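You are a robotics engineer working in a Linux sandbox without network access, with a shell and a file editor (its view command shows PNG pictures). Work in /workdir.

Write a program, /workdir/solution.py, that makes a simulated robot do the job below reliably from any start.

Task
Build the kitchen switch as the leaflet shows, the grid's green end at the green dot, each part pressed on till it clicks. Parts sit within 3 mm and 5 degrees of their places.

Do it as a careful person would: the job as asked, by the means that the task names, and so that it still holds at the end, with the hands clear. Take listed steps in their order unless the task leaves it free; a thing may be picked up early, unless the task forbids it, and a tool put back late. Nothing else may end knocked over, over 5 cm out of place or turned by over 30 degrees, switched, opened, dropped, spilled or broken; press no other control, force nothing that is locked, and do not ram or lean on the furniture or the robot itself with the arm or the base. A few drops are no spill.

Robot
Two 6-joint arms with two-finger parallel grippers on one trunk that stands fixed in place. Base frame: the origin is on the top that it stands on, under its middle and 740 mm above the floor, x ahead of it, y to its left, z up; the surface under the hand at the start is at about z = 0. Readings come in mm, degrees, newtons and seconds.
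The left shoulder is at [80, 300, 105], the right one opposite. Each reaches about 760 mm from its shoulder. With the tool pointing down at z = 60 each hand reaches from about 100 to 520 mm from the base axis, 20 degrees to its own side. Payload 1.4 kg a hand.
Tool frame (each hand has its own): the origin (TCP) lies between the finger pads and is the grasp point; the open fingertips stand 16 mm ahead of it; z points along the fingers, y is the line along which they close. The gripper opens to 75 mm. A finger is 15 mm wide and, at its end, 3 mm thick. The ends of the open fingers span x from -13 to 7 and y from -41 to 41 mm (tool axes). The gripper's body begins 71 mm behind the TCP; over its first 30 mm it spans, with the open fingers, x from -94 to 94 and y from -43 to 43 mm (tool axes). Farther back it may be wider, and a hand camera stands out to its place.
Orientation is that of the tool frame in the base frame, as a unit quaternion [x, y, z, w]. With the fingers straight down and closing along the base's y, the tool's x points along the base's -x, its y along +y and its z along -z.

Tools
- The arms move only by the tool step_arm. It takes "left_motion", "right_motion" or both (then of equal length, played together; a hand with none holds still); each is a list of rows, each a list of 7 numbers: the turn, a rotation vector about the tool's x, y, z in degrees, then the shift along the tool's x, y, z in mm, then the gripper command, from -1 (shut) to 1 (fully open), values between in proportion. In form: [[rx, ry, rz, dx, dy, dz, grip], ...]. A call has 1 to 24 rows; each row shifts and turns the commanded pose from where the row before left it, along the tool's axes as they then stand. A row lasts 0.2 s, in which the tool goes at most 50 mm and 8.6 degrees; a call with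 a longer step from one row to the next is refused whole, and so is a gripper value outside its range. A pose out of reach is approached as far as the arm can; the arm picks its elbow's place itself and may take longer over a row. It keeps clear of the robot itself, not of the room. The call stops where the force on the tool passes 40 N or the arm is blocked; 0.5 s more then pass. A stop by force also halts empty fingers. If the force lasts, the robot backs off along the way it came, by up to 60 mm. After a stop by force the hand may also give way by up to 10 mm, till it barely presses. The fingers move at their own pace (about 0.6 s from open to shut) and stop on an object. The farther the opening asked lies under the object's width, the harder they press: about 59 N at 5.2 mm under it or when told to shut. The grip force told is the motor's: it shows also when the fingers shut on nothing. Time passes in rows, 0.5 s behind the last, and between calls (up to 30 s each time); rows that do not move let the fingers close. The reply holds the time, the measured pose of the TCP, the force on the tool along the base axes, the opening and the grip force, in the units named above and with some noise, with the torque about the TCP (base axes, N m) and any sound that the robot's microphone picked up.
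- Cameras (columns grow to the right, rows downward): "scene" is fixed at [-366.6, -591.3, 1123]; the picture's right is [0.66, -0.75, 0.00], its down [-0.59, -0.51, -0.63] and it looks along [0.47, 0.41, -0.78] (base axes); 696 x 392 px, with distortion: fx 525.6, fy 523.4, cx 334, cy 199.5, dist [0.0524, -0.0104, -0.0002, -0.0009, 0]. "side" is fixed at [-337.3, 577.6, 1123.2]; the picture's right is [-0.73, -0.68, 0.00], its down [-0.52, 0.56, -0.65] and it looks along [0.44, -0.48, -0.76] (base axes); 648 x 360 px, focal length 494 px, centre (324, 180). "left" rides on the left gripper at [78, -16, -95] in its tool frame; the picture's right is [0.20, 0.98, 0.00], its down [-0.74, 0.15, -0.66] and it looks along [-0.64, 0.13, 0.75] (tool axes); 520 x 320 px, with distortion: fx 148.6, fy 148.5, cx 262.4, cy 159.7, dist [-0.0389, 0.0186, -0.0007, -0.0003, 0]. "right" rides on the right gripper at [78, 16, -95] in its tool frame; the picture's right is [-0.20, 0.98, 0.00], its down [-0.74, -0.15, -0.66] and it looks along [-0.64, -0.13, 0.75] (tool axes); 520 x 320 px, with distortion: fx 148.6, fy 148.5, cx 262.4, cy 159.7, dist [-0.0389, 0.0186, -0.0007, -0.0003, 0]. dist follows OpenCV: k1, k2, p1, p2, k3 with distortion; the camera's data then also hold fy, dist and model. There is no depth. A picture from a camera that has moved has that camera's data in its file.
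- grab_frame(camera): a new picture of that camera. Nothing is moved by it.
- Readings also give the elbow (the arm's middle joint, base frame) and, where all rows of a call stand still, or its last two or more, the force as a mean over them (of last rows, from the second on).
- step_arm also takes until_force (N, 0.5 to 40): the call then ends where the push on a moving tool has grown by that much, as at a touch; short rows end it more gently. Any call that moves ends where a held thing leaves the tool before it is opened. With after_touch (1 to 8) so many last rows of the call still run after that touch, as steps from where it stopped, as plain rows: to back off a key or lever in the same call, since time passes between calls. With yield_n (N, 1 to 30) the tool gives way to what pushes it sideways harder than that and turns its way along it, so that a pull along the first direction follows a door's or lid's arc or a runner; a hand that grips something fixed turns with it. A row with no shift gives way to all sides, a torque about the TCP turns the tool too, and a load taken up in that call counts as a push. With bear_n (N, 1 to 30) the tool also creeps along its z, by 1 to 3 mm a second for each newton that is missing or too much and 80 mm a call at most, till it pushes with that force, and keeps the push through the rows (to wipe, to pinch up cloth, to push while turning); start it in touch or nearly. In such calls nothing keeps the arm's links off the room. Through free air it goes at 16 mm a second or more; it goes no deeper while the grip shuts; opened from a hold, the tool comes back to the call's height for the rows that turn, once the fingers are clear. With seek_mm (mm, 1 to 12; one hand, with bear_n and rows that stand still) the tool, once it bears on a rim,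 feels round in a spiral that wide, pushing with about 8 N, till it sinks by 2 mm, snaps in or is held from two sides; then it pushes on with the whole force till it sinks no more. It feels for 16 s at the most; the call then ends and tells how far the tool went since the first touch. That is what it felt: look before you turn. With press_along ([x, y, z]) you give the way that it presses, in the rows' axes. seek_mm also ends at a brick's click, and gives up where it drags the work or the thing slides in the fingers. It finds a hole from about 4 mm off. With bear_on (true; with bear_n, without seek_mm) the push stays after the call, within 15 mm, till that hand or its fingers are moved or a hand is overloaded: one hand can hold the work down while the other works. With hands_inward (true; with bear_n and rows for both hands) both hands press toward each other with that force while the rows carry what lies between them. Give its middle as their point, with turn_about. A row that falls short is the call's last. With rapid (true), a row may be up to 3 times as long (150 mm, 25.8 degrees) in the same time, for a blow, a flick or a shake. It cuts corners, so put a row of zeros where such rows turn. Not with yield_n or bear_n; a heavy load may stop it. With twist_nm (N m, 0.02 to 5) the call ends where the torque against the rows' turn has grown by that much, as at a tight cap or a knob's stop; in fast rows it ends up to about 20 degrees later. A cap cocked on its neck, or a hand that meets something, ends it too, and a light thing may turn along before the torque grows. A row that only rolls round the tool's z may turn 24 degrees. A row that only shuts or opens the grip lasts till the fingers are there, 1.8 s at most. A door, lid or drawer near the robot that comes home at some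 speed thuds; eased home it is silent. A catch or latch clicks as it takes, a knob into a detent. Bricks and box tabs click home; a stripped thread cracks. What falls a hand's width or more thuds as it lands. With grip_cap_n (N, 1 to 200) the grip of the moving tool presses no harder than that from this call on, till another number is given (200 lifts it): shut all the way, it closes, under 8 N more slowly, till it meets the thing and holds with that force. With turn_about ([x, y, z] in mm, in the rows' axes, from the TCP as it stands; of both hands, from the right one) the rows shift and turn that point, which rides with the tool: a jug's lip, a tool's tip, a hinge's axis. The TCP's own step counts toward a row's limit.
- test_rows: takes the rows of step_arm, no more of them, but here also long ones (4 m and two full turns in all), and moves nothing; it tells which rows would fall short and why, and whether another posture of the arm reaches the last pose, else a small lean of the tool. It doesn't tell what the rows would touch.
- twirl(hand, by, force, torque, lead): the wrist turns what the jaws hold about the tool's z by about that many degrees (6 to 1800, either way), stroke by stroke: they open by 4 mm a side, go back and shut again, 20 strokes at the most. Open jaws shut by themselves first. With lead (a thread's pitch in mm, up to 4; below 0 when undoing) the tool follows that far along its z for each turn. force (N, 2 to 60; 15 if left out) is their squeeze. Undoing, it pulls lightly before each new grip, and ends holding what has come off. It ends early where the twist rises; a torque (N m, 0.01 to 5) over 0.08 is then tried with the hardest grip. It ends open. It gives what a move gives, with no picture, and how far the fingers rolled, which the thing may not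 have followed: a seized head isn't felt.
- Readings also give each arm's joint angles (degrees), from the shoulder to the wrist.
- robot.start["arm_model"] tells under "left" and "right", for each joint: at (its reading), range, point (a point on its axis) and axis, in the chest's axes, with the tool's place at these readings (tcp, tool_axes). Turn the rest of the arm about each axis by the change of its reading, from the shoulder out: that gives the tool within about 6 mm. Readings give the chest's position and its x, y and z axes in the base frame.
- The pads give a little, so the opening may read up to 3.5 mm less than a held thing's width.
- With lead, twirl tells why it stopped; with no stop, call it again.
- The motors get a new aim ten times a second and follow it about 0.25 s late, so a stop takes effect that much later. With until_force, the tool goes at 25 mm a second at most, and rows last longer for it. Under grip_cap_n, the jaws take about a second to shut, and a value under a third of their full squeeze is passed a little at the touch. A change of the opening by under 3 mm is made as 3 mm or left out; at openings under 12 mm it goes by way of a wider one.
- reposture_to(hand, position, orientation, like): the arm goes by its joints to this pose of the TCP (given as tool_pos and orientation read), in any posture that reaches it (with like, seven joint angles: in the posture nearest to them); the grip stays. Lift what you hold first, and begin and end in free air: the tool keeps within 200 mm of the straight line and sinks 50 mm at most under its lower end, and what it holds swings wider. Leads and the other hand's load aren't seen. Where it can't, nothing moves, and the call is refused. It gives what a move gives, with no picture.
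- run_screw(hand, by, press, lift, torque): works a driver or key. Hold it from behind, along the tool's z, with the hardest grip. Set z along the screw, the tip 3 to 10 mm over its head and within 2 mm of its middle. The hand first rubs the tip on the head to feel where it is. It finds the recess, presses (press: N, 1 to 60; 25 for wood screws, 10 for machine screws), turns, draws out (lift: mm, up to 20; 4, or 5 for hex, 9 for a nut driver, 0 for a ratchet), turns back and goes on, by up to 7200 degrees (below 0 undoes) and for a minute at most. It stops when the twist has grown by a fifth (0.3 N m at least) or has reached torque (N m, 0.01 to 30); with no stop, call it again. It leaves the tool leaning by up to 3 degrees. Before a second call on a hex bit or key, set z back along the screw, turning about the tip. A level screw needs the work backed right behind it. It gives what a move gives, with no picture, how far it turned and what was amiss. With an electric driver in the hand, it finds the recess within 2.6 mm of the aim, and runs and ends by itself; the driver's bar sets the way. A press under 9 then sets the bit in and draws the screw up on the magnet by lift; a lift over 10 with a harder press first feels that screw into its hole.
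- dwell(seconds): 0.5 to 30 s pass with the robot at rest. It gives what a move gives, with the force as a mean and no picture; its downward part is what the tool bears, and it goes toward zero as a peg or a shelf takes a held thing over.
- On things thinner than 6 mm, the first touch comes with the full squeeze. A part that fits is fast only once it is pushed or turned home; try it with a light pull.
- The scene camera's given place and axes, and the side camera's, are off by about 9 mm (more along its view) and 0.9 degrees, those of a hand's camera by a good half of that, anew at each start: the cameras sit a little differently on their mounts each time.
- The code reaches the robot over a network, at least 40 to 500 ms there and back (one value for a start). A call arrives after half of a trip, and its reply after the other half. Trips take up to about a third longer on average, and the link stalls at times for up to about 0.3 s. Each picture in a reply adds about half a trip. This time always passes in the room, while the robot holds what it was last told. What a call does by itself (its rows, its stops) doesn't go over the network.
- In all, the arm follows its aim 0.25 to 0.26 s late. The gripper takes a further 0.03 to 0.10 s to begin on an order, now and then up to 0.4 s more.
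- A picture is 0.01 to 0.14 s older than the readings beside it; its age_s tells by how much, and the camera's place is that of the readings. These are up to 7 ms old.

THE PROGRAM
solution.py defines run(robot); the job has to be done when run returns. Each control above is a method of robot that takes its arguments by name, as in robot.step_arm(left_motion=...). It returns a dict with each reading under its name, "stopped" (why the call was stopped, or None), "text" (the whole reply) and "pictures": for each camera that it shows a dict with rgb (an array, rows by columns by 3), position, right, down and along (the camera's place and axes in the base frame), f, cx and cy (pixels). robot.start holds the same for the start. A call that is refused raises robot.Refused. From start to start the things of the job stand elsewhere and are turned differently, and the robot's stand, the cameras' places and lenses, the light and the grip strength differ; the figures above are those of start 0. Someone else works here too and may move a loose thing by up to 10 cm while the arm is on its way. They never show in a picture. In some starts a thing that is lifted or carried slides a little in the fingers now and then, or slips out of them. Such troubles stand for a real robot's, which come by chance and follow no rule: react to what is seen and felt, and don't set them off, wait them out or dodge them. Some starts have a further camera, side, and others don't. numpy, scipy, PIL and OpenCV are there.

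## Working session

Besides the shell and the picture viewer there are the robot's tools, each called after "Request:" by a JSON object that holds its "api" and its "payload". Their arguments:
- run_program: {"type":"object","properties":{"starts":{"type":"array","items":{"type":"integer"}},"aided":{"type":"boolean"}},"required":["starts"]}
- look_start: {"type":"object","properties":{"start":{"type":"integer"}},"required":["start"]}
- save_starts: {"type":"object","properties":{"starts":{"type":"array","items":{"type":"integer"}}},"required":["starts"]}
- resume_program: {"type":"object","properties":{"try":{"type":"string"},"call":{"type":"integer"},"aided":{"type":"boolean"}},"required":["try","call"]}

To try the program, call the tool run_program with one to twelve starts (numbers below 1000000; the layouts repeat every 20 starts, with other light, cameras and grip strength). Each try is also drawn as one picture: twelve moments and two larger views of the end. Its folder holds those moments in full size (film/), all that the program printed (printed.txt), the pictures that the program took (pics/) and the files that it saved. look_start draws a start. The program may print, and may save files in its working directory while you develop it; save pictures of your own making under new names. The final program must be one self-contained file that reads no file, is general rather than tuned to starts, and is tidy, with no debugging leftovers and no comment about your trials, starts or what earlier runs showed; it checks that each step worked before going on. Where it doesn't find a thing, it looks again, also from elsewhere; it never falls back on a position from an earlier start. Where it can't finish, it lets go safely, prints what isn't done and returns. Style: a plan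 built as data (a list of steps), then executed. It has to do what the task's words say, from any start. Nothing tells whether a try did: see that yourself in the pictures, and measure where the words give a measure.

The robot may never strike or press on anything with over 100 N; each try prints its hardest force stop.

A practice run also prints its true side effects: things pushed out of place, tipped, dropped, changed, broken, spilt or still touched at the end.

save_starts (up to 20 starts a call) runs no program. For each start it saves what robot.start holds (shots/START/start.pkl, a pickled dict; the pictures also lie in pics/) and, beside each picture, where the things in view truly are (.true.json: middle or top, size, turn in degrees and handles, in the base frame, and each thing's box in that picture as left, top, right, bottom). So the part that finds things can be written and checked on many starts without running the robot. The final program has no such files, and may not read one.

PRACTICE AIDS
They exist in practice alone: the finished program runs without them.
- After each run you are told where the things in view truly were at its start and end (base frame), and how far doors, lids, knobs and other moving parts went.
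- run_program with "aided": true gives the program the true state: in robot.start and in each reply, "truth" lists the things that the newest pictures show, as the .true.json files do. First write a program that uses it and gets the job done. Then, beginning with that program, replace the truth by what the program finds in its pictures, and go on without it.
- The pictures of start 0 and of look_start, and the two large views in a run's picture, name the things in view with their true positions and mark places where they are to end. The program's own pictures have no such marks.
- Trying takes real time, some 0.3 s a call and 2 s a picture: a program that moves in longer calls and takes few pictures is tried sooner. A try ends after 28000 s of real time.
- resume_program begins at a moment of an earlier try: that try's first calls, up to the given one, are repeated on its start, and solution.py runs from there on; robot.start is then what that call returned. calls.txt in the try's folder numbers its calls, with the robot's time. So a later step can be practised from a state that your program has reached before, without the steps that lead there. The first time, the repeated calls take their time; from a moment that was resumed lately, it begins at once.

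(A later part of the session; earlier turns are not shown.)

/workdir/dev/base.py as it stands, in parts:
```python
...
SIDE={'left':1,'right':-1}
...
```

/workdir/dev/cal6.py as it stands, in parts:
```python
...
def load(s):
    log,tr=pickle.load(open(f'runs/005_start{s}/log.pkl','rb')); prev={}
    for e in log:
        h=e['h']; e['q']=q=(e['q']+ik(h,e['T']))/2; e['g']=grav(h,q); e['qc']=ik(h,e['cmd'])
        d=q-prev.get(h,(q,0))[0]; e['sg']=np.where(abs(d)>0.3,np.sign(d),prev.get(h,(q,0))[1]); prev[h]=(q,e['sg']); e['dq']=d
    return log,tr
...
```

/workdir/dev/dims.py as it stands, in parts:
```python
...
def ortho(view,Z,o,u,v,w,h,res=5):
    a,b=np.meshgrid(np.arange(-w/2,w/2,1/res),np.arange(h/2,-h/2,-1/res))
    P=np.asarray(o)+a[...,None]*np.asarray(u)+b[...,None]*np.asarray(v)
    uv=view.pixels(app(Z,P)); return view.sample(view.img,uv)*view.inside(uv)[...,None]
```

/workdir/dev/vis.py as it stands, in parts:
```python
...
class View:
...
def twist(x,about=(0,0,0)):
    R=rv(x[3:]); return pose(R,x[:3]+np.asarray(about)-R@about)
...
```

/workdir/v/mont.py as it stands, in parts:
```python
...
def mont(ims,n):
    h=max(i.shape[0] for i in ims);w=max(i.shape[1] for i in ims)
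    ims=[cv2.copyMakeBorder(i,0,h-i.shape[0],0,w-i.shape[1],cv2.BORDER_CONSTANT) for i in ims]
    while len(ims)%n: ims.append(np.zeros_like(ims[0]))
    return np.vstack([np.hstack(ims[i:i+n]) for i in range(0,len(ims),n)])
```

```bash
cd /workdir; cat dev/cal6.py dev/dims.py dev/collect1.py; cat v/mont.py; cat solution.py
```

```text
import sys,pickle;sys.path[:0]=['dev','v']
from vis import *
from cal3 import grav,axes
from cal1 import fingers
from cal2 import block
from scipy.optimize import least_squares
B=block(112.3,45.4,106.4,39.4,-92,15,31.5,230,139.6,8)
L=B.lines; k=(L[0][:,2]>44.9)&~((abs(L[0][:,0])<53.5)&(abs(L[0][:,1])<20)); B.lines=tuple(a[k] for a in L)
mid=B.mid
def load(s):
    log,tr=pickle.load(open(f'runs/005_start{s}/log.pkl','rb')); prev={}
    for e in log:
        h=e['h']; e['q']=q=(e['q']+ik(h,e['T']))/2; e['g']=grav(h,q); e['qc']=ik(h,e['cmd'])
        d=q-prev.get(h,(q,0))[0]; e['sg']=np.where(abs(d)>0.3,np.sign(d),prev.get(h,(q,0))[1]); prev[h]=(q,e['sg']); e['dq']=d
    return log,tr
def tool(x,d): return twist(x[36:42],(60,300*SIDE[d['h']],65))@fk(d['h'],d['q']+x[:6]+x[6:12]*d['g']+x[12:18]*np.tanh(d['g']/.05)*[0,0,0,0,1,1]+x[18:24]*d['sg'])
def cam(x,d): return tool(x,d)@twist(x[24:30],d['X'][:3,3])@d['X']
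if __name__=='__main__':
 out={}
 for s in (0,8,12,17):
  log,tr=load(s); b=tr['switch mounting block']; TB=pose(rz(b['yaw']),(*b['centre'][:2],0))
  for h in SIDE:
   D=[e for e in log if e['h']==h and e['tag']=='cal']
   for e in D:
    v=View(e['p']); oth=[(fingers(e['open']),inv(v.T)@e['T'])]; Z0=inv(v.T)@TB
    e['Z'],e['sc']=max((fit1(v,B,pose(rv([a,c,0]))@Z0,(30,24,16,10,6,4,3),oth) for a,c in[(0,0),(3,3),(-3,3),(3,-3),(-3,-3)]),key=lambda r:r[1])
   pred=lambda x,d:inv(cam(x,d))@TB@twist(x[30:36])
   def r(x,show=False,base=1e-3):
    o=np.array([untwist(inv(d['Z'])@pred(x,d),mid) for d in D if d['sc']>.55])
    return o if show else np.r_[(o/[.4,.4,.4,.2,.2,.2]).ravel(),x[:6]/3,x[6:12]/.6,x[12:24]/.3,x[24:27]/6,x[27:30]/.6,x[30:36]/[.3,.3,.1,.02,.02,.3],x[36:42]/base/[3,3,3,1,1,1]]
   x=least_squares(r,np.zeros(42),loss='soft_l1').x
   for it in range(2):
    for e in D:
     v=View(e['p']); oth=[(fingers(e['open']),inv(v.T)@e['T'])]
     e['Z'],e['sc']=max([fit1(v,B,Z,(8,6,4,3,3),oth) for Z in (e['Z'],pred(x,e))],key=lambda r:r[1])
    x=least_squares(r,x,loss='soft_l1').x
   o=r(x,True); print(s,h,len(o),'rms',np.sqrt((o**2).mean(0)),'drift',np.median([np.linalg.norm((camT(e['p'])@inv(e['X']))[:3,3]-e['T'][:3,3]) for e in D]).round(2))
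   print('   off',x[:6],'k',x[6:12],'bg',x[16:18],'bd',x[18:24],'cam',x[24:30])
   x2=least_squares(r,x,loss='soft_l1',kwargs=dict(base=1)).x; o=r(x2,True); print('   with base',np.sqrt((o**2).mean(0)),x2[36:],'cam',x2[24:30])
   '''A=np.array([e['q']-e['qc'] for e in log if e['h']==h]); G=np.array([e['g'] for e in log if e['h']==h]); S=np.array([e['sg'] for e in log if e['h']==h])
   c=[np.linalg.lstsq(np.c_[np.ones(len(A)),G[:,j],S[:,j]],A[:,j],rcond=1e-6) for j in range(6)]
   print('   servo c',np.array([k[0][0] for k in c]),'g',np.array([k[0][1] for k in c]),'b',np.array([k[0][2] for k in c]),'res',np.array([np.std(A[:,j]-np.c_[np.ones(len(A)),G[:,j],S[:,j]]@c[j][0]) for j in range(6)]))'''
   out[s,h]=(x,TB@twist(x[30:36]),[(e['Z'],e['sc']) for e in D])
 pickle.dump(out,open('dev/cal6.pkl','wb'))
from vis import *
from scipy.spatial import cKDTree
def allpts(sh,ks=None):
    out=[];kk=[];i=0
    for p in sh.solids:
        for a,b,_,_ in p.edges():
            k=max(1,int(round(np.linalg.norm(b-a)/sh.step))) if ks is None else ks[i]; i+=1
            kk.append(k); out+= [a+(b-a)*t for t in (np.arange(k)+.5)/k]
    return np.array(out),kk
def fitdims(make,par,free,obs,iters=4,reaches=(5,4,3),sig=1.5,quiet=False):
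    """obs: list of [view,Z,others]"""
    par=dict(par)
    for it in range(iters):
        sh=make(**par); A,ks=allpts(sh); tree=cKDTree(A)
        dP=np.stack([(allpts(make(**{**par,k:par[k]+2e-5}),ks)[0]-A)/2e-5 for k in free],-1)
        S=np.eye(len(free))/sig**2; b=np.zeros(len(free)); sc=[]
        for o in obs:
            o[1],s_,d=fit1(o[0],sh,o[1],reaches,o[2],full=True); sc.append(s_)
            if d is None: continue
            J=edge_rows(o[0],sh,o[1],d['P'],d['n']); K=np.einsum('ni,nik->nk',J[:,:3],dP[tree.query(d['P'])[1]])
            e=((d['m']-o[0].pixels(app(o[1],d['P'])))*d['n']).sum(1); w=d['w']
            Hi=np.linalg.inv(J.T@(J*w[:,None])+np.eye(6)*1e-3); JK=J.T@(K*w[:,None])
            S+=K.T@(K*w[:,None])-JK.T@Hi@JK; b+=K.T@(w*e)-JK.T@Hi@(J.T@(w*e))
        x=np.linalg.solve(S,b)
        for k,dx in zip(free,x): par[k]+=dx
    if not quiet: print('score',np.mean(sc).round(3),' '.join(f'{k}={par[k]:.2f}({s:.2f})' for k,s in zip(free,np.sqrt(np.diag(np.linalg.inv(S))))))
    return par
def ortho(view,Z,o,u,v,w,h,res=5):
    a,b=np.meshgrid(np.arange(-w/2,w/2,1/res),np.arange(h/2,-h/2,-1/res))
    P=np.asarray(o)+a[...,None]*np.asarray(u)+b[...,None]*np.asarray(v)
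    uv=view.pixels(app(Z,P)); return view.sample(view.img,uv)*view.inside(uv)[...,None]
import sys,pickle,time;sys.path.insert(0,'/workdir/dev')
from base import *
def run(robot):
    t0=time.time()
    R=Arm(robot,'right');L=Arm(robot,'left')
    tr={t['name']:t for t in robot.start['truth']}
    log=[]
    X={A.h:inv(A.T)@camT(robot.start['pictures'][A.h]) for A in (R,L)}
    def snap(A,tag):
        p=A.snap(); log.append(dict(h=A.h,p=p,T=A.T.copy(),q=A.q.copy(),cmd=A.cmd.copy(),F=A.F,open=A.open,tag=tag,tq=A.r[A.h+'_wrist_torque'],X=X[A.h]))
    for A in (R,L):
        A.line(pose(A.cmd[:3,:3],A.cmd[:3,3]+(-60,0,10)))
    c=np.array(tr['switch mounting block']['centre'])+(0,0,22)
    rng=np.random.default_rng(2)
    def safe(A,T,zmin=92):
        q=ik(A.h,T)
        if margin(q)<4: return False
        a=ik(A.h,A.cmd)
        for t in np.linspace(0,1,12):
            U=fk(A.h,a+(q-a)*t)
            pts=app(U,[(x,y,z) for x in(-94,94) for y in(-60,60) for z in(-71,-130)])
            if U[2,3]<zmin or pts[:,2].min()<zmin-25 or pts[:,0].max()>545+0.3*(zmin-92) or (U[0,3]>455 and abs(U[1,3])<260): return False
        return True
    for A in (R,L):
        n=0
        while n<20:
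            a0=np.degrees(np.arctan2(c[1]-300*SIDE[A.h],c[0]-60))
            Rm=rz(a0+rng.uniform(-100,100))@ry(rng.uniform(-35,45))@rx(rng.uniform(-30,30))@np.diag([-1,1,-1.])
            cam=np.array([78,-16*SIDE[A.h],-95]); d=Rm@unit((-0.42,0,1))
            T=pose(Rm,c-d*rng.uniform(165,250)-Rm@cam+np.r_[rng.uniform(-30,30,2),0])
            if not safe(A,T): continue
            A.joint(T); snap(A,'cal'); n+=1
        a0=np.degrees(np.arctan2(c[1]-300*SIDE[A.h],c[0]-60))
        A.joint(pose(rz(a0)@np.diag([-1,1,-1.]),c+(0,0,42)))
        for g in (1,.3,-.2,-.6,-1,1): A.shut(g); A.send([A.cmd]*2); snap(A,'open')
        A.line(pose(A.cmd[:3,:3],A.cmd[:3,3]+(0,0,30)))
        A.joint(frame((0,0,-1),(0,1,0),(330,SIDE[A.h]*330,110)))
        for nm in (['dimmer module','black switch module','red switch module','fuse module','fuse carrier','dimmer knob'] if A is R else ['switch grid','switch cover plate']):
          p=np.array(tr[nm]['centre']); n=0
          for k in range(400):
            a0=np.degrees(np.arctan2(p[1]-300*SIDE[A.h],p[0]-60))
            Rm=rz(a0+rng.uniform(-110,110))@ry(rng.uniform(-35,0))@rx(rng.uniform(-25,25))@np.diag([-1,1,-1.])
            d=Rm@unit((-rng.uniform(.15,.4),0,1)); T=pose(Rm,p-d*(rng.uniform(115,150) if A is R else rng.uniform(140,170))-Rm@cam)
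            if T[2,3]>72 and safe(A,T,68): A.joint(T); snap(A,nm); n+=1
            if n==(3 if A is R else 5): break
        A.joint(frame((0,0,-1),(0,1,0),(330,SIDE[A.h]*330,130)))
    pickle.dump((log,tr),open('log.pkl','wb'))
    print(time.time()-t0)
import cv2,numpy as np,json,os,sys
def mont(ims,n):
    h=max(i.shape[0] for i in ims);w=max(i.shape[1] for i in ims)
    ims=[cv2.copyMakeBorder(i,0,h-i.shape[0],0,w-i.shape[1],cv2.BORDER_CONSTANT) for i in ims]
    while len(ims)%n: ims.append(np.zeros_like(ims[0]))
    return np.vstack([np.hstack(ims[i:i+n]) for i in range(0,len(ims),n)])
import sys,pickle,time;sys.path.insert(0,'/workdir/dev')
from base import *
def run(robot):
    t0=time.time()
    R=Arm(robot,'right');L=Arm(robot,'left')
    tr={t['name']:t for t in robot.start['truth']}
    log=[]
    class W:
        def __getattr__(s,k): return getattr(robot,k)
        def step_arm(s,**kw):
            r=robot.step_arm(**kw)
            for l in r['text'].split('\n'):
                if not any(k in l for k in('t: ','tool_pos','orientation:','force:','torque:','opening:','joint angles','elbow:','joints allow')) or len(l)>90: print(r['t'],l,[r.get(h+'_joint angles') for h in SIDE])
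            return r
    R.robot=L.robot=W()
    X={A.h:inv(A.T)@camT(robot.start['pictures'][A.h]) for A in (R,L)}
    def snap(A,tag):
        return
        p=A.snap(); log.append(dict(h=A.h,p=p,T=A.T.copy(),q=A.q.copy(),cmd=A.cmd.copy(),F=A.F,open=A.open,tag=tag,tq=A.r[A.h+'_wrist_torque'],X=X[A.h]))
    for A in (R,L):
        A.line(pose(A.cmd[:3,:3],A.cmd[:3,3]+(-60,0,10)))
    c=np.array(tr['switch mounting block']['centre'])+(0,0,22)
    rng=np.random.default_rng(2)
    def safe(A,T,zmin=92):
        q=ik(A.h,T)
        if margin(q)<4: return False
        a=ik(A.h,A.cmd)
        for t in np.linspace(0,1,12):
            U=fk(A.h,a+(q-a)*t)
            pts=app(U,[(x,y,z) for x in(-94,94) for y in(-60,60) for z in(-71,-130)])
            if U[2,3]<zmin or pts[:,2].min()<zmin-25 or pts[:,0].max()>545+0.3*(zmin-92) or (U[0,3]>455 and abs(U[1,3])<260): return False
        return True
    for A in (R,L):
        n=0
        while n<20:
            a0=np.degrees(np.arctan2(c[1]-300*SIDE[A.h],c[0]-60))
            Rm=rz(a0+rng.uniform(-100,100))@ry(rng.uniform(-35,45))@rx(rng.uniform(-30,30))@np.diag([-1,1,-1.])
            cam=np.array([78,-16*SIDE[A.h],-95]); d=Rm@unit((-0.42,0,1))
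            T=pose(Rm,c-d*rng.uniform(165,250)-Rm@cam+np.r_[rng.uniform(-30,30,2),0])
            if not safe(A,T): continue
            A.joint(T); snap(A,'cal'); n+=1
        a0=np.degrees(np.arctan2(c[1]-300*SIDE[A.h],c[0]-60))
        A.joint(pose(rz(a0)@np.diag([-1,1,-1.]),c+(0,0,42)))
        for g in (1,.3,-.2,-.6,-1,1): A.shut(g); A.send([A.cmd]*2); snap(A,'open')
        A.line(pose(A.cmd[:3,:3],A.cmd[:3,3]+(0,0,30)))
        A.joint(frame((0,0,-1),(0,1,0),(330,SIDE[A.h]*330,110)))
        for nm in (['dimmer module','black switch module','red switch module','fuse module','fuse carrier','dimmer knob'] if A is R else ['switch grid','switch cover plate']):
          p=np.array(tr[nm]['centre']); n=0
          for k in range(400):
            a0=np.degrees(np.arctan2(p[1]-300*SIDE[A.h],p[0]-60))
            Rm=rz(a0+rng.uniform(-110,110))@ry(rng.uniform(-35,0))@rx(rng.uniform(-25,25))@np.diag([-1,1,-1.])
            d=Rm@unit((-rng.uniform(.15,.4),0,1)); T=pose(Rm,p-d*(rng.uniform(115,150) if A is R else rng.uniform(140,170))-Rm@cam)
            if T[2,3]>72 and safe(A,T,68): A.joint(T); snap(A,nm); n+=1
            if n==(3 if A is R else 5): break
        A.joint(frame((0,0,-1),(0,1,0),(330,SIDE[A.h]*330,130)))
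    pickle.dump((log,tr),open('log.pkl','wb'))
    print(time.time()-t0)
```

View /workdir/start0/pics/000_scene.png

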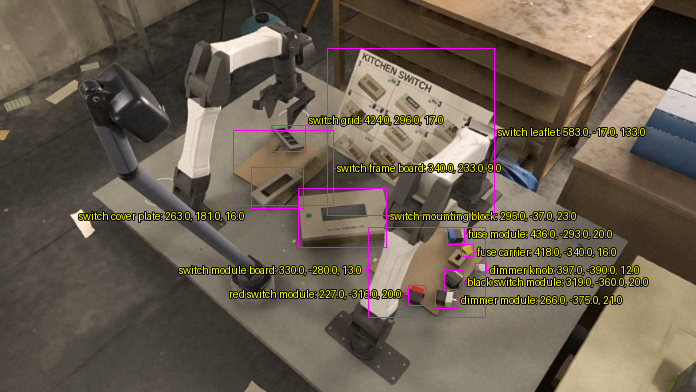

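```bash
cd /workdir; ls runs runs/003_start0/pics v shots/0 shots/0/pics; cat shots/0/pics/*scene.true.json
```

```text
runs:
002_start0
003_start0
004_start0
004_start17
004_start8
005_start0
005_start12
005_start17
005_start8
006_start17

runs/003_start0/pics:
000_left.json
000_left.png
000_right.json
000_right.png
000_scene.json
000_scene.png
000_side.json
000_side.png
004_right.json
004_right.png
007_right.json
007_right.png
009_right.json
009_right.png
012_right.json
012_right.png
014_right.json
014_right.png
016_right.json
016_right.png
020_left.json
020_left.png
022_left.json
022_left.png
025_left.json
025_left.png
029_right.json
029_right.png
031_right.json
031_right.png
034_right.json
034_right.png
037_right.json
037_right.png
039_right.json
039_right.png
042_right.json
042_right.png
045_right.json
045_right.png
047_right.json
047_right.png
050_right.json
050_right.png
053_right.json
053_right.png
055_right.json
055_right.png
058_right.json
058_right.png
061_right.json
061_right.png
063_right.json
063_right.png
066_right.json
066_right.png
069_right.json
069_right.png
071_right.json
071_right.png
074_right.json
074_right.png
078_left.json
078_left.png
080_left.json
080_left.png
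083_left.json
083_left.png
087_left.json
087_left.png
089_left.json
089_left.png
092_left.json
092_left.png

shots/0:
pics
start.pkl

shots/0/pics:
000_left.json
000_left.png
000_left.true.json
000_right.json
000_right.png
000_right.true.json
000_scene.json
000_scene.png
000_scene.true.json
000_side.json
000_side.png
000_side.true.json

v:
a.png
b.png
c.png
m0.png
m1.png
mont.py
{"time_s": 0.0, "things": [{"name": "switch mounting block", "centre": [295.0, -37.0, 23.0], "size": [230.0, 140.0, 45.0], "yaw": -43.0, "tilt": 0, "foot_top_z": [0.0, 45.0], "box": [298, 188, 386, 247]}, {"name": "switch grid", "centre": [424.0, 296.0, 17.0], "size": [127.0, 48.0, 13.0], "yaw": -108.0, "tilt": 15, "foot_top_z": [0.0, 33.0], "box": [271, 125, 305, 151]}, {"name": "dimmer module", "centre": [266.0, -375.0, 21.0], "size": [23.0, 38.0, 48.0], "yaw": 112.0, "tilt": 87, "foot_top_z": [8.0, 34.0], "box": [435, 289, 457, 308]}, {"name": "black switch module", "centre": [319.0, -360.0, 20.0], "size": [23.0, 38.0, 40.0], "yaw": -7.0, "tilt": 87, "foot_top_z": [8.0, 33.0], "box": [444, 270, 463, 291]}, {"name": "red switch module", "centre": [227.0, -316.0, 20.0], "size": [23.0, 38.0, 40.0], "yaw": -164.0, "tilt": 86, "foot_top_z": [7.0, 33.0], "box": [408, 285, 425, 305]}, {"name": "fuse module", "centre": [436.0, -293.0, 20.0], "size": [23.0, 38.0, 37.0], "yaw": -44.0, "tilt": 87, "foot_top_z": [8.0, 33.0], "box": [447, 227, 464, 244]}, {"name": "switch cover plate", "centre": [263.0, 181.0, 16.0], "size": [146.0, 58.0, 14.0], "yaw": -4.0, "tilt": 0, "foot_top_z": [9.0, 23.0], "box": [251, 167, 303, 208]}, {"name": "fuse carrier", "centre": [418.0, -340.0, 16.0], "size": [15.0, 24.0, 23.0], "yaw": -111.0, "tilt": 77, "foot_top_z": [6.0, 26.0], "box": [461, 244, 473, 256]}, {"name": "dimmer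 knob", "centre": [397.0, -390.0, 12.0], "size": [21.0, 21.0, 16.0], "yaw": -150.0, "tilt": 32, "foot_top_z": [-2.0, 27.0], "box": [475, 263, 486, 273]}, {"name": "switch module board", "centre": [330.0, -280.0, 13.0], "size": [200.0, 220.0, 25.0], "yaw": -90.0, "tilt": 0, "foot_top_z": [0.0, 25.0], "box": [368, 227, 485, 317]}, {"name": "switch frame board", "centre": [340.0, 233.0, 9.0], "size": [200.0, 220.0, 17.0], "yaw": -87.0, "tilt": 0, "foot_top_z": [0.0, 17.0], "box": [233, 130, 333, 205]}, {"name": "switch leaflet", "centre": [583.0, -17.0, 133.0], "size": [420.0, 193.0, 265.0], "yaw": -91.0, "tilt": 0, "foot_top_z": [0.0, 265.0], "box": [327, 48, 494, 215]}]}
```

```bash
cd /workdir; cat > v/cl.py <<'E'
import sys,pickle;sys.path[:0]=['dev','v']
from vis import *
from mont import mont
import glob
fs=sorted(glob.glob('runs/003_start0/pics/0*_*t.png'))
ims=[]
for f in fs[2:]:
    im=cv2.imread(f); cv2.putText(im,f[-13:-4],(5,15),0,.5,(0,255,0),1); ims.append(im)
print(len(ims))
cv2.imwrite('v/a.png',mont(ims[:9],3)); cv2.imwrite('v/b.png',mont(ims[9:21],3)); cv2.imwrite('v/c.png',mont(ims[21:],3))
E
python3 v/cl.py
```

```text
33
```

View /workdir/v/a.png

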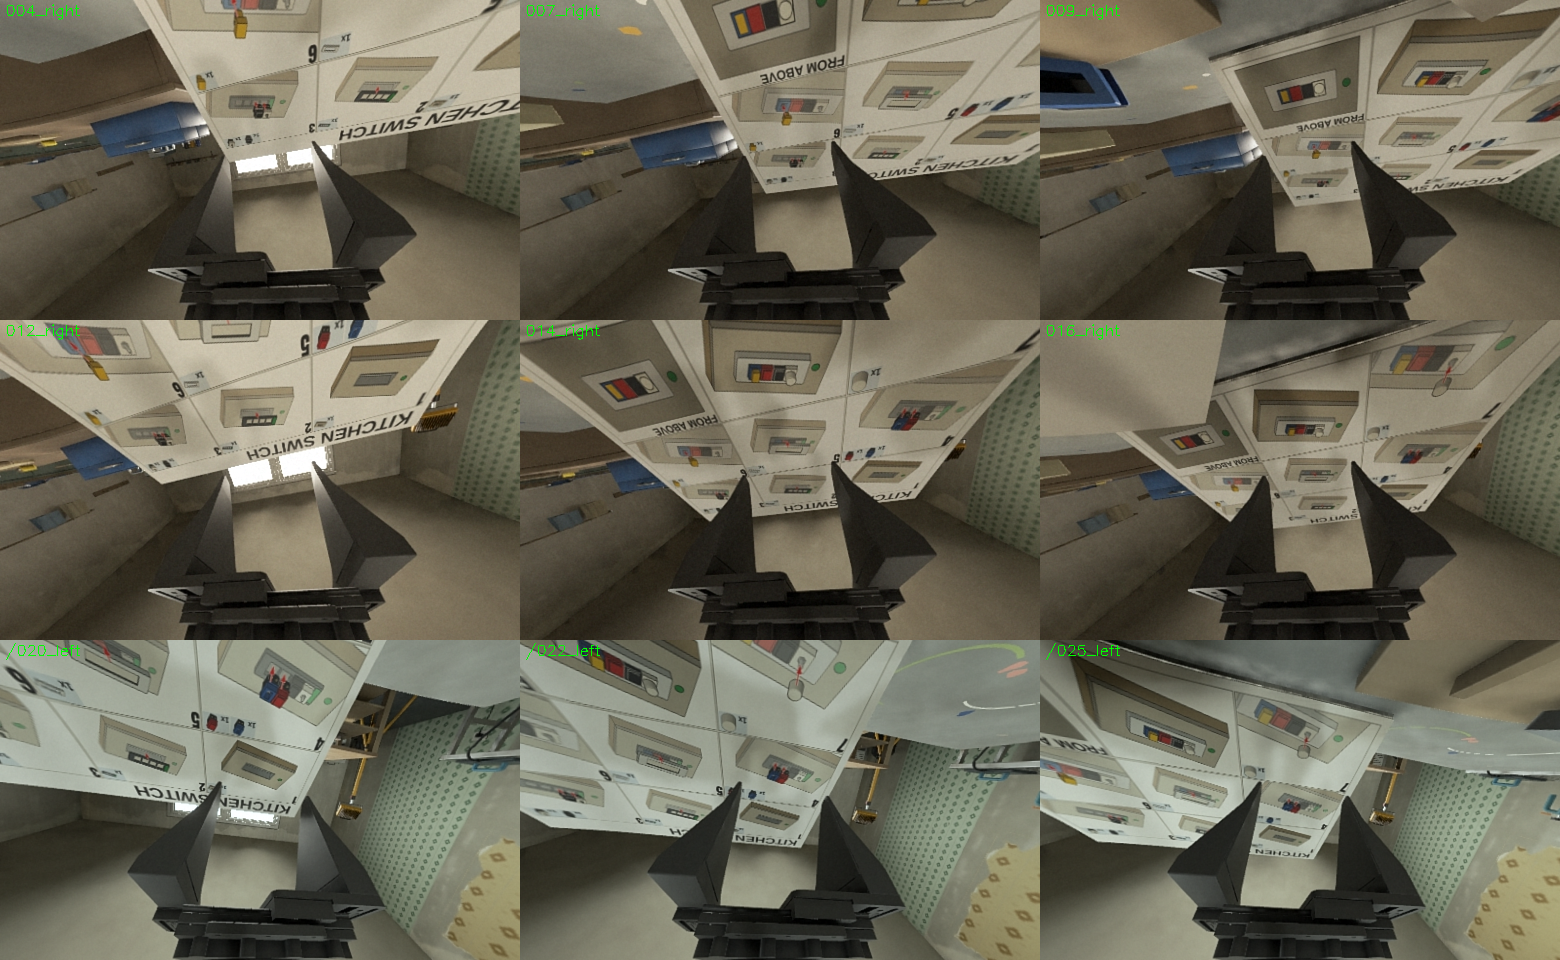

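View /workdir/v/c.png

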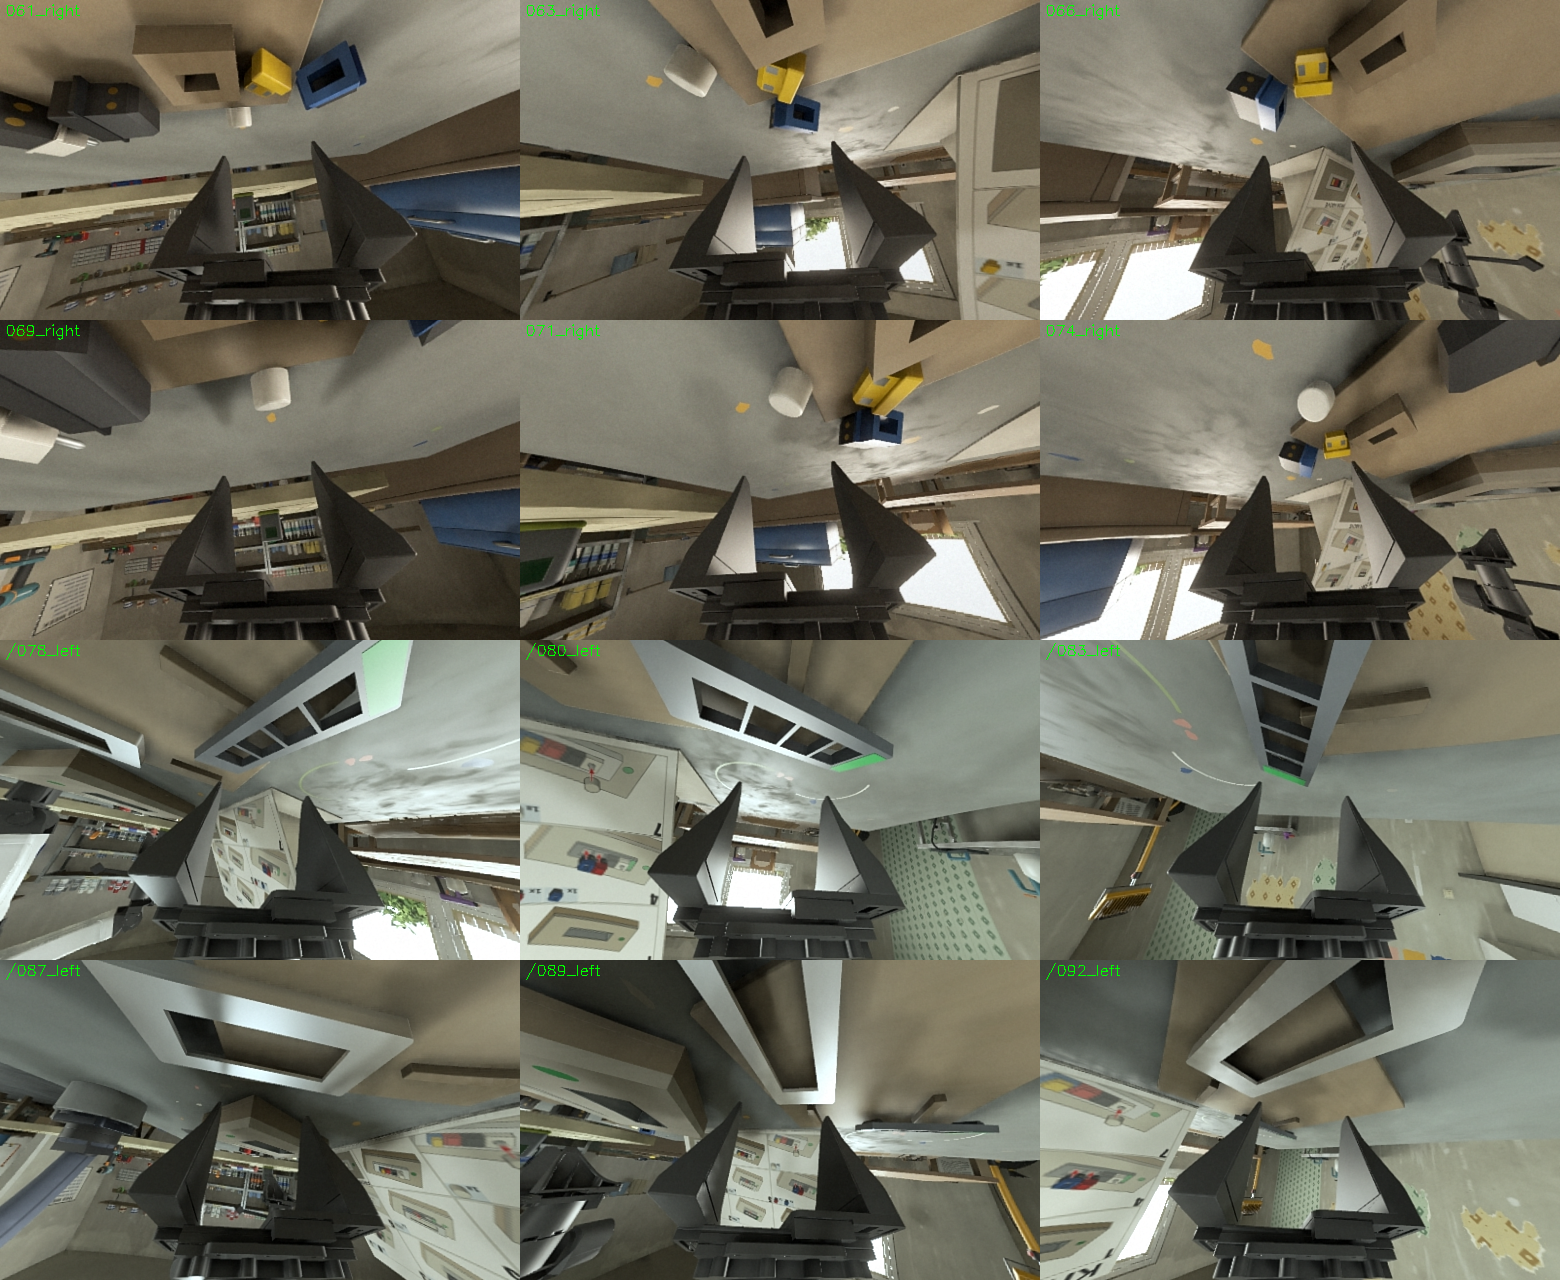

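```bash
cd /workdir; cat > v/cl2.py <<'E'
import sys,pickle;sys.path[:0]=['dev','v']
from vis import *
from mont import mont
import glob
fs=sorted(glob.glob('runs/003_start0/pics/0*_*t.png'))[11:23]
ims=[]
for f in fs:
    im=cv2.imread(f)[0:150,150:370]; im=(255*(im/255.)**.7).astype(np.uint8); im=cv2.resize(im,None,fx=2.3,fy=2.3,interpolation=cv2.INTER_CUBIC); cv2.putText(im,f[-13:-4],(5,15),0,.5,(0,255,0),1); ims.append(im)
cv2.imwrite('v/b.png',mont(ims,3))
E
python3 v/cl2.py
```

```text
(no output)
```

View /workdir/v/b.png

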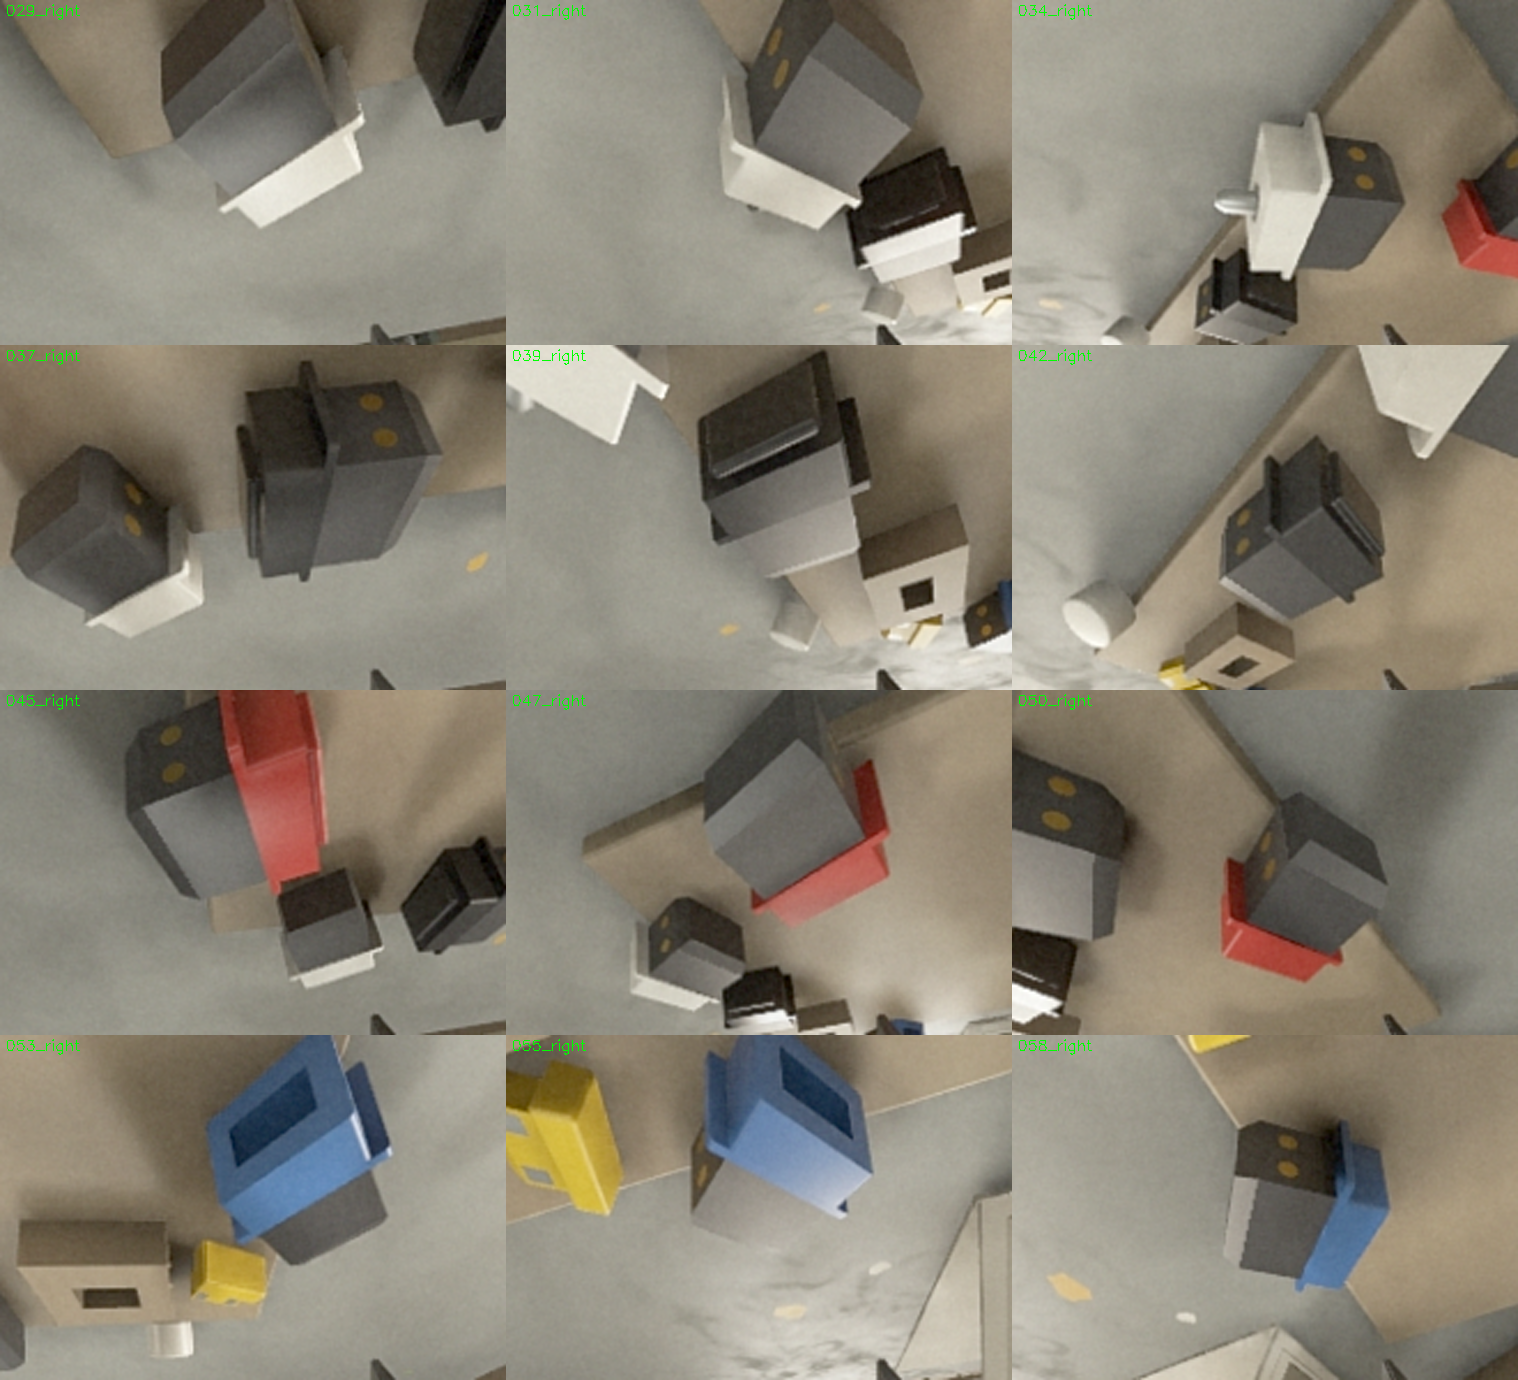

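```bash
cd /workdir
cat > v/f1.py <<'E'
import sys,pickle;sys.path[:0]=['dev','v']
from vis import *
from mont import mont
log,tr=pickle.load(open('runs/005_start0/log.pkl','rb'))
ims=[]
for h in SIDE:
    A=np.array([View(e['p']).img for e in log if e['h']==h and e['open']>74])
    m=np.percentile(A,60,axis=0)[260:640,240:860]
    ims.append(cv2.resize((255*(m.clip(0,255)/200).clip(0,1)**.6).astype(np.uint8)[...,::-1],None,fx=2,fy=2,interpolation=cv2.INTER_CUBIC))
cv2.imwrite('v/a.png',mont(ims,1))
log,tr=pickle.load(open('runs/004_start0/log.pkl','rb'))
ims=[(255*(e['p']['rgb'][...,::-1]/255)**.6).astype(np.uint8) for e in log if e['tag']=='other']
print(len(ims)); cv2.imwrite('v/b.png',mont([cv2.resize(i[0:220,110:410],None,fx=2,fy=2,interpolation=cv2.INTER_CUBIC) for i in ims[:6]],3))
E
python3 v/f1.py
```

```text
5
```

View /workdir/v/a.png

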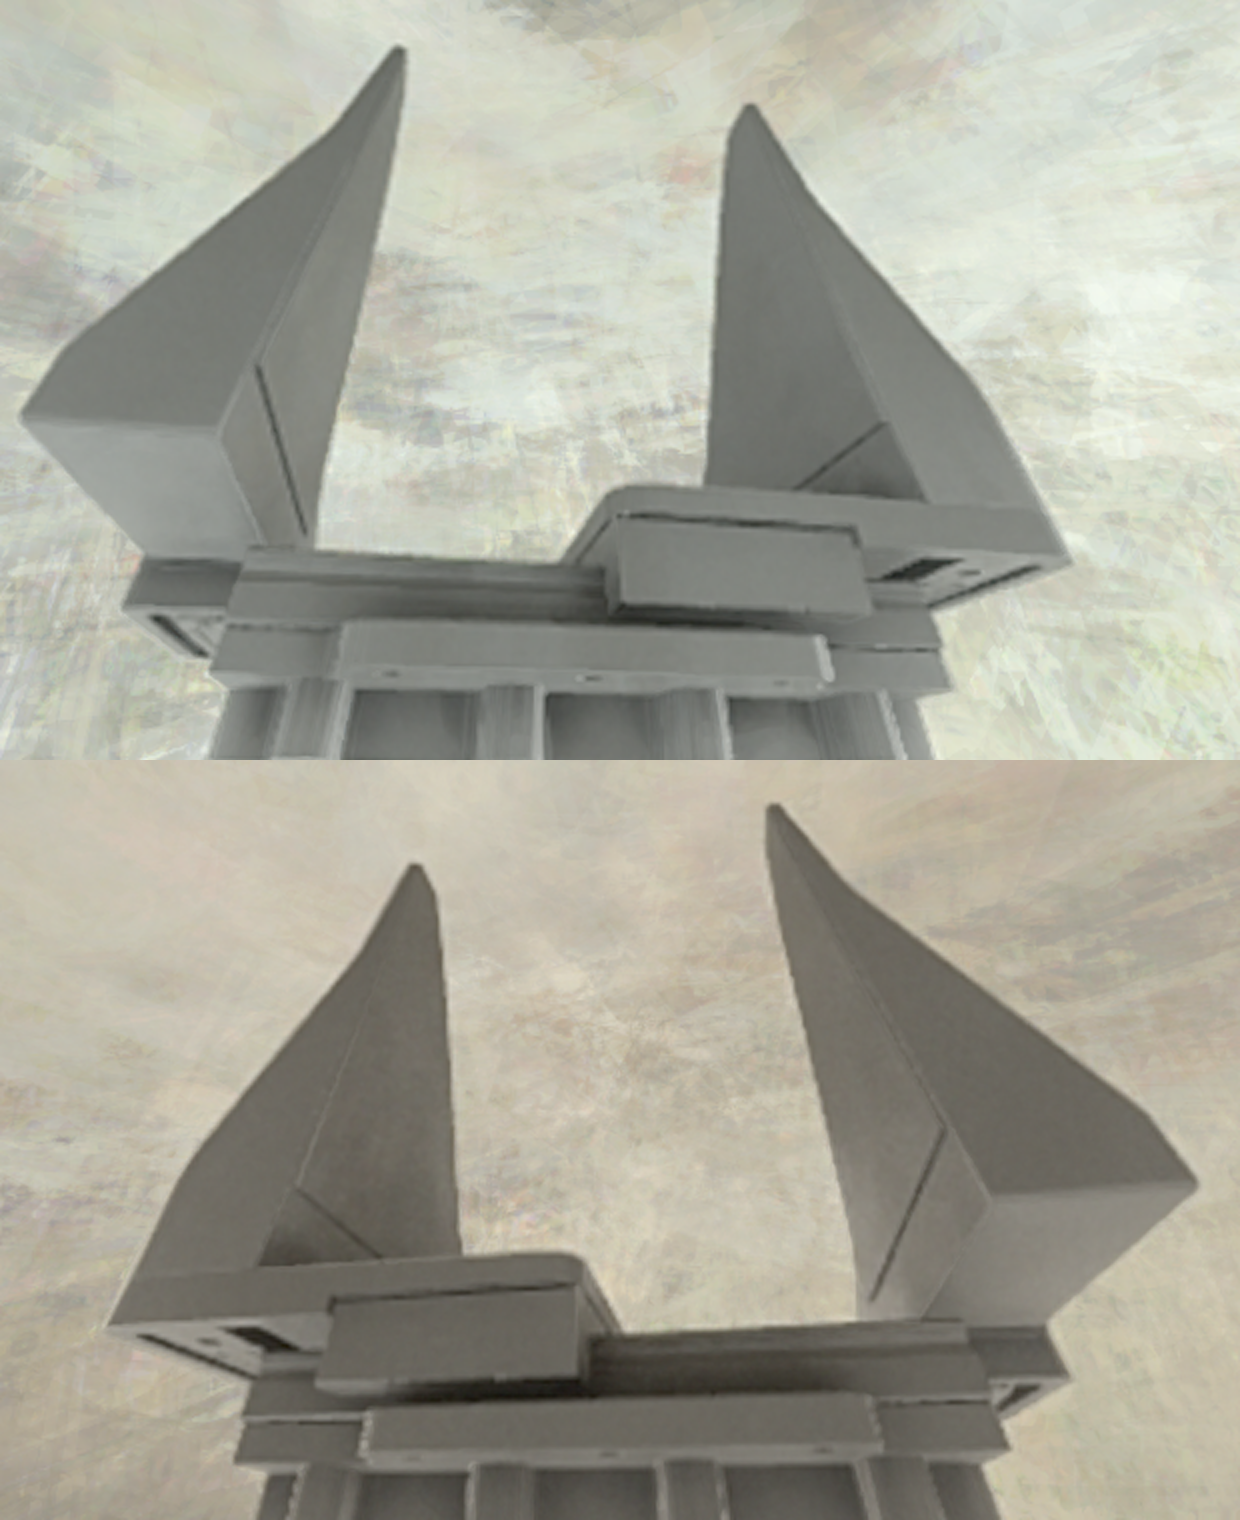

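View /workdir/v/b.png

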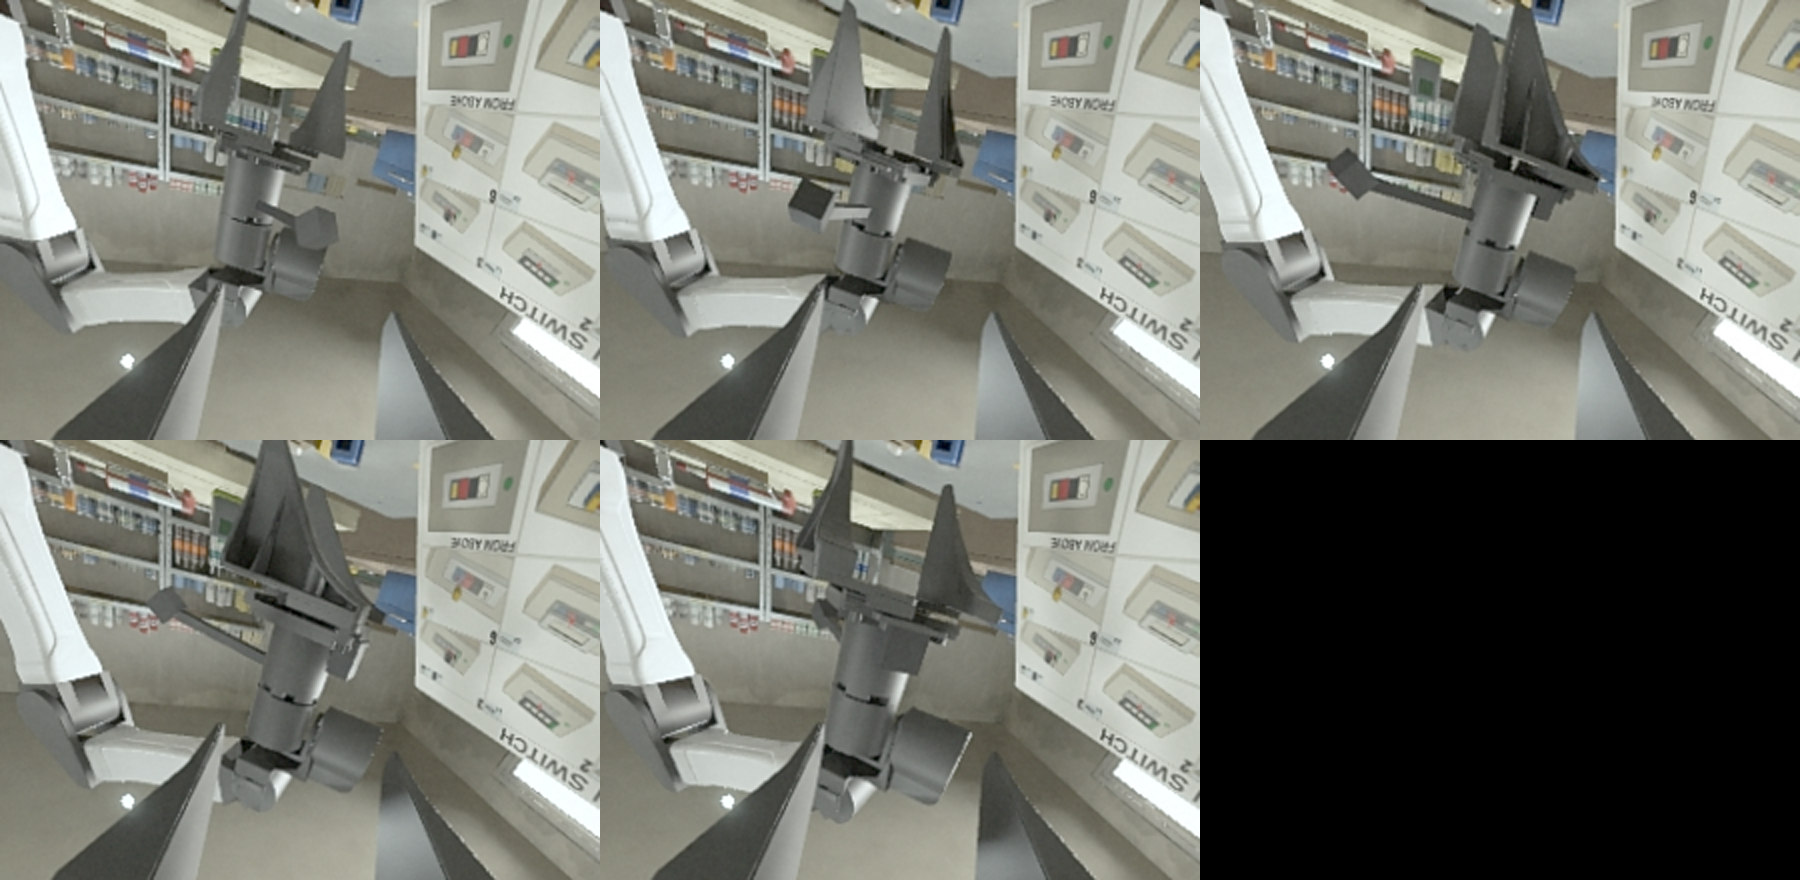

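```bash
cd /workdir; cat > v/f2.py <<'E'
import sys,pickle;sys.path[:0]=['dev','v']
from dims import *
from mont import mont
cal=pickle.load(open('dev/cal6.pkl','rb'))
ims=[];out={}
for s in (0,8,12,17):
  log,tr=pickle.load(open(f'runs/005_start{s}/log.pkl','rb'))
  for h in SIDE:
    E=[e for e in log if e['h']==h and e['open']>74]
    v=View(E[0]['p']); v.img=np.percentile(np.array([View(e['p']).img for e in E[:26]]),55,axis=0).astype(np.float32)
    x=cal[s,h][0]; X=twist(x[24:30],E[0]['X'][:3,3])@E[0]['X']; out[s,h]=(v.img.astype(np.float16),X)
    print(s,h,X[:3,3],x[27:30])
    im=ortho(v,inv(X),(-35,SIDE[h]*37.55,-25),(1,0,0),(0,0,1),110,100,4)
    im=(255*(im.clip(0,255)/170).clip(0,1)**.7).astype(np.uint8)[...,::-1].copy()
    for a in range(-80,21,20):
        for b in range(-60,21,20): cv2.drawMarker(im,(int((a+90)*4),int((25-b)*4)),(0,0,255) if a or b else (0,255,0),0,6)
    ims.append(im)
pickle.dump(out,open('dev/fmed.pkl','wb'))
cv2.imwrite('v/a.png',mont(ims,4))
E
python3 v/f2.py
```

```text
0 left [ 80.12 -20.09 -87.28] [-0.07  0.5   0.06]
0 right [ 79.9   13.03 -91.02] [0.2  0.51 0.13]
8 left [ 71.51 -14.48 -86.79] [0.91 0.07 0.03]
8 right [ 75.45  17.88 -91.42] [-0.27  0.69 -0.  ]
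12 left [ 73.68 -14.5  -97.42] [ 0.12 -0.04  0.03]
12 right [ 78.19  16.35 -94.91] [-0.31  0.28 -0.07]
17 left [  79.58  -18.72 -101.17] [0.32 0.06 0.04]
17 right [ 69.75  17.78 -82.41] [-0.64  0.02 -0.11]
```

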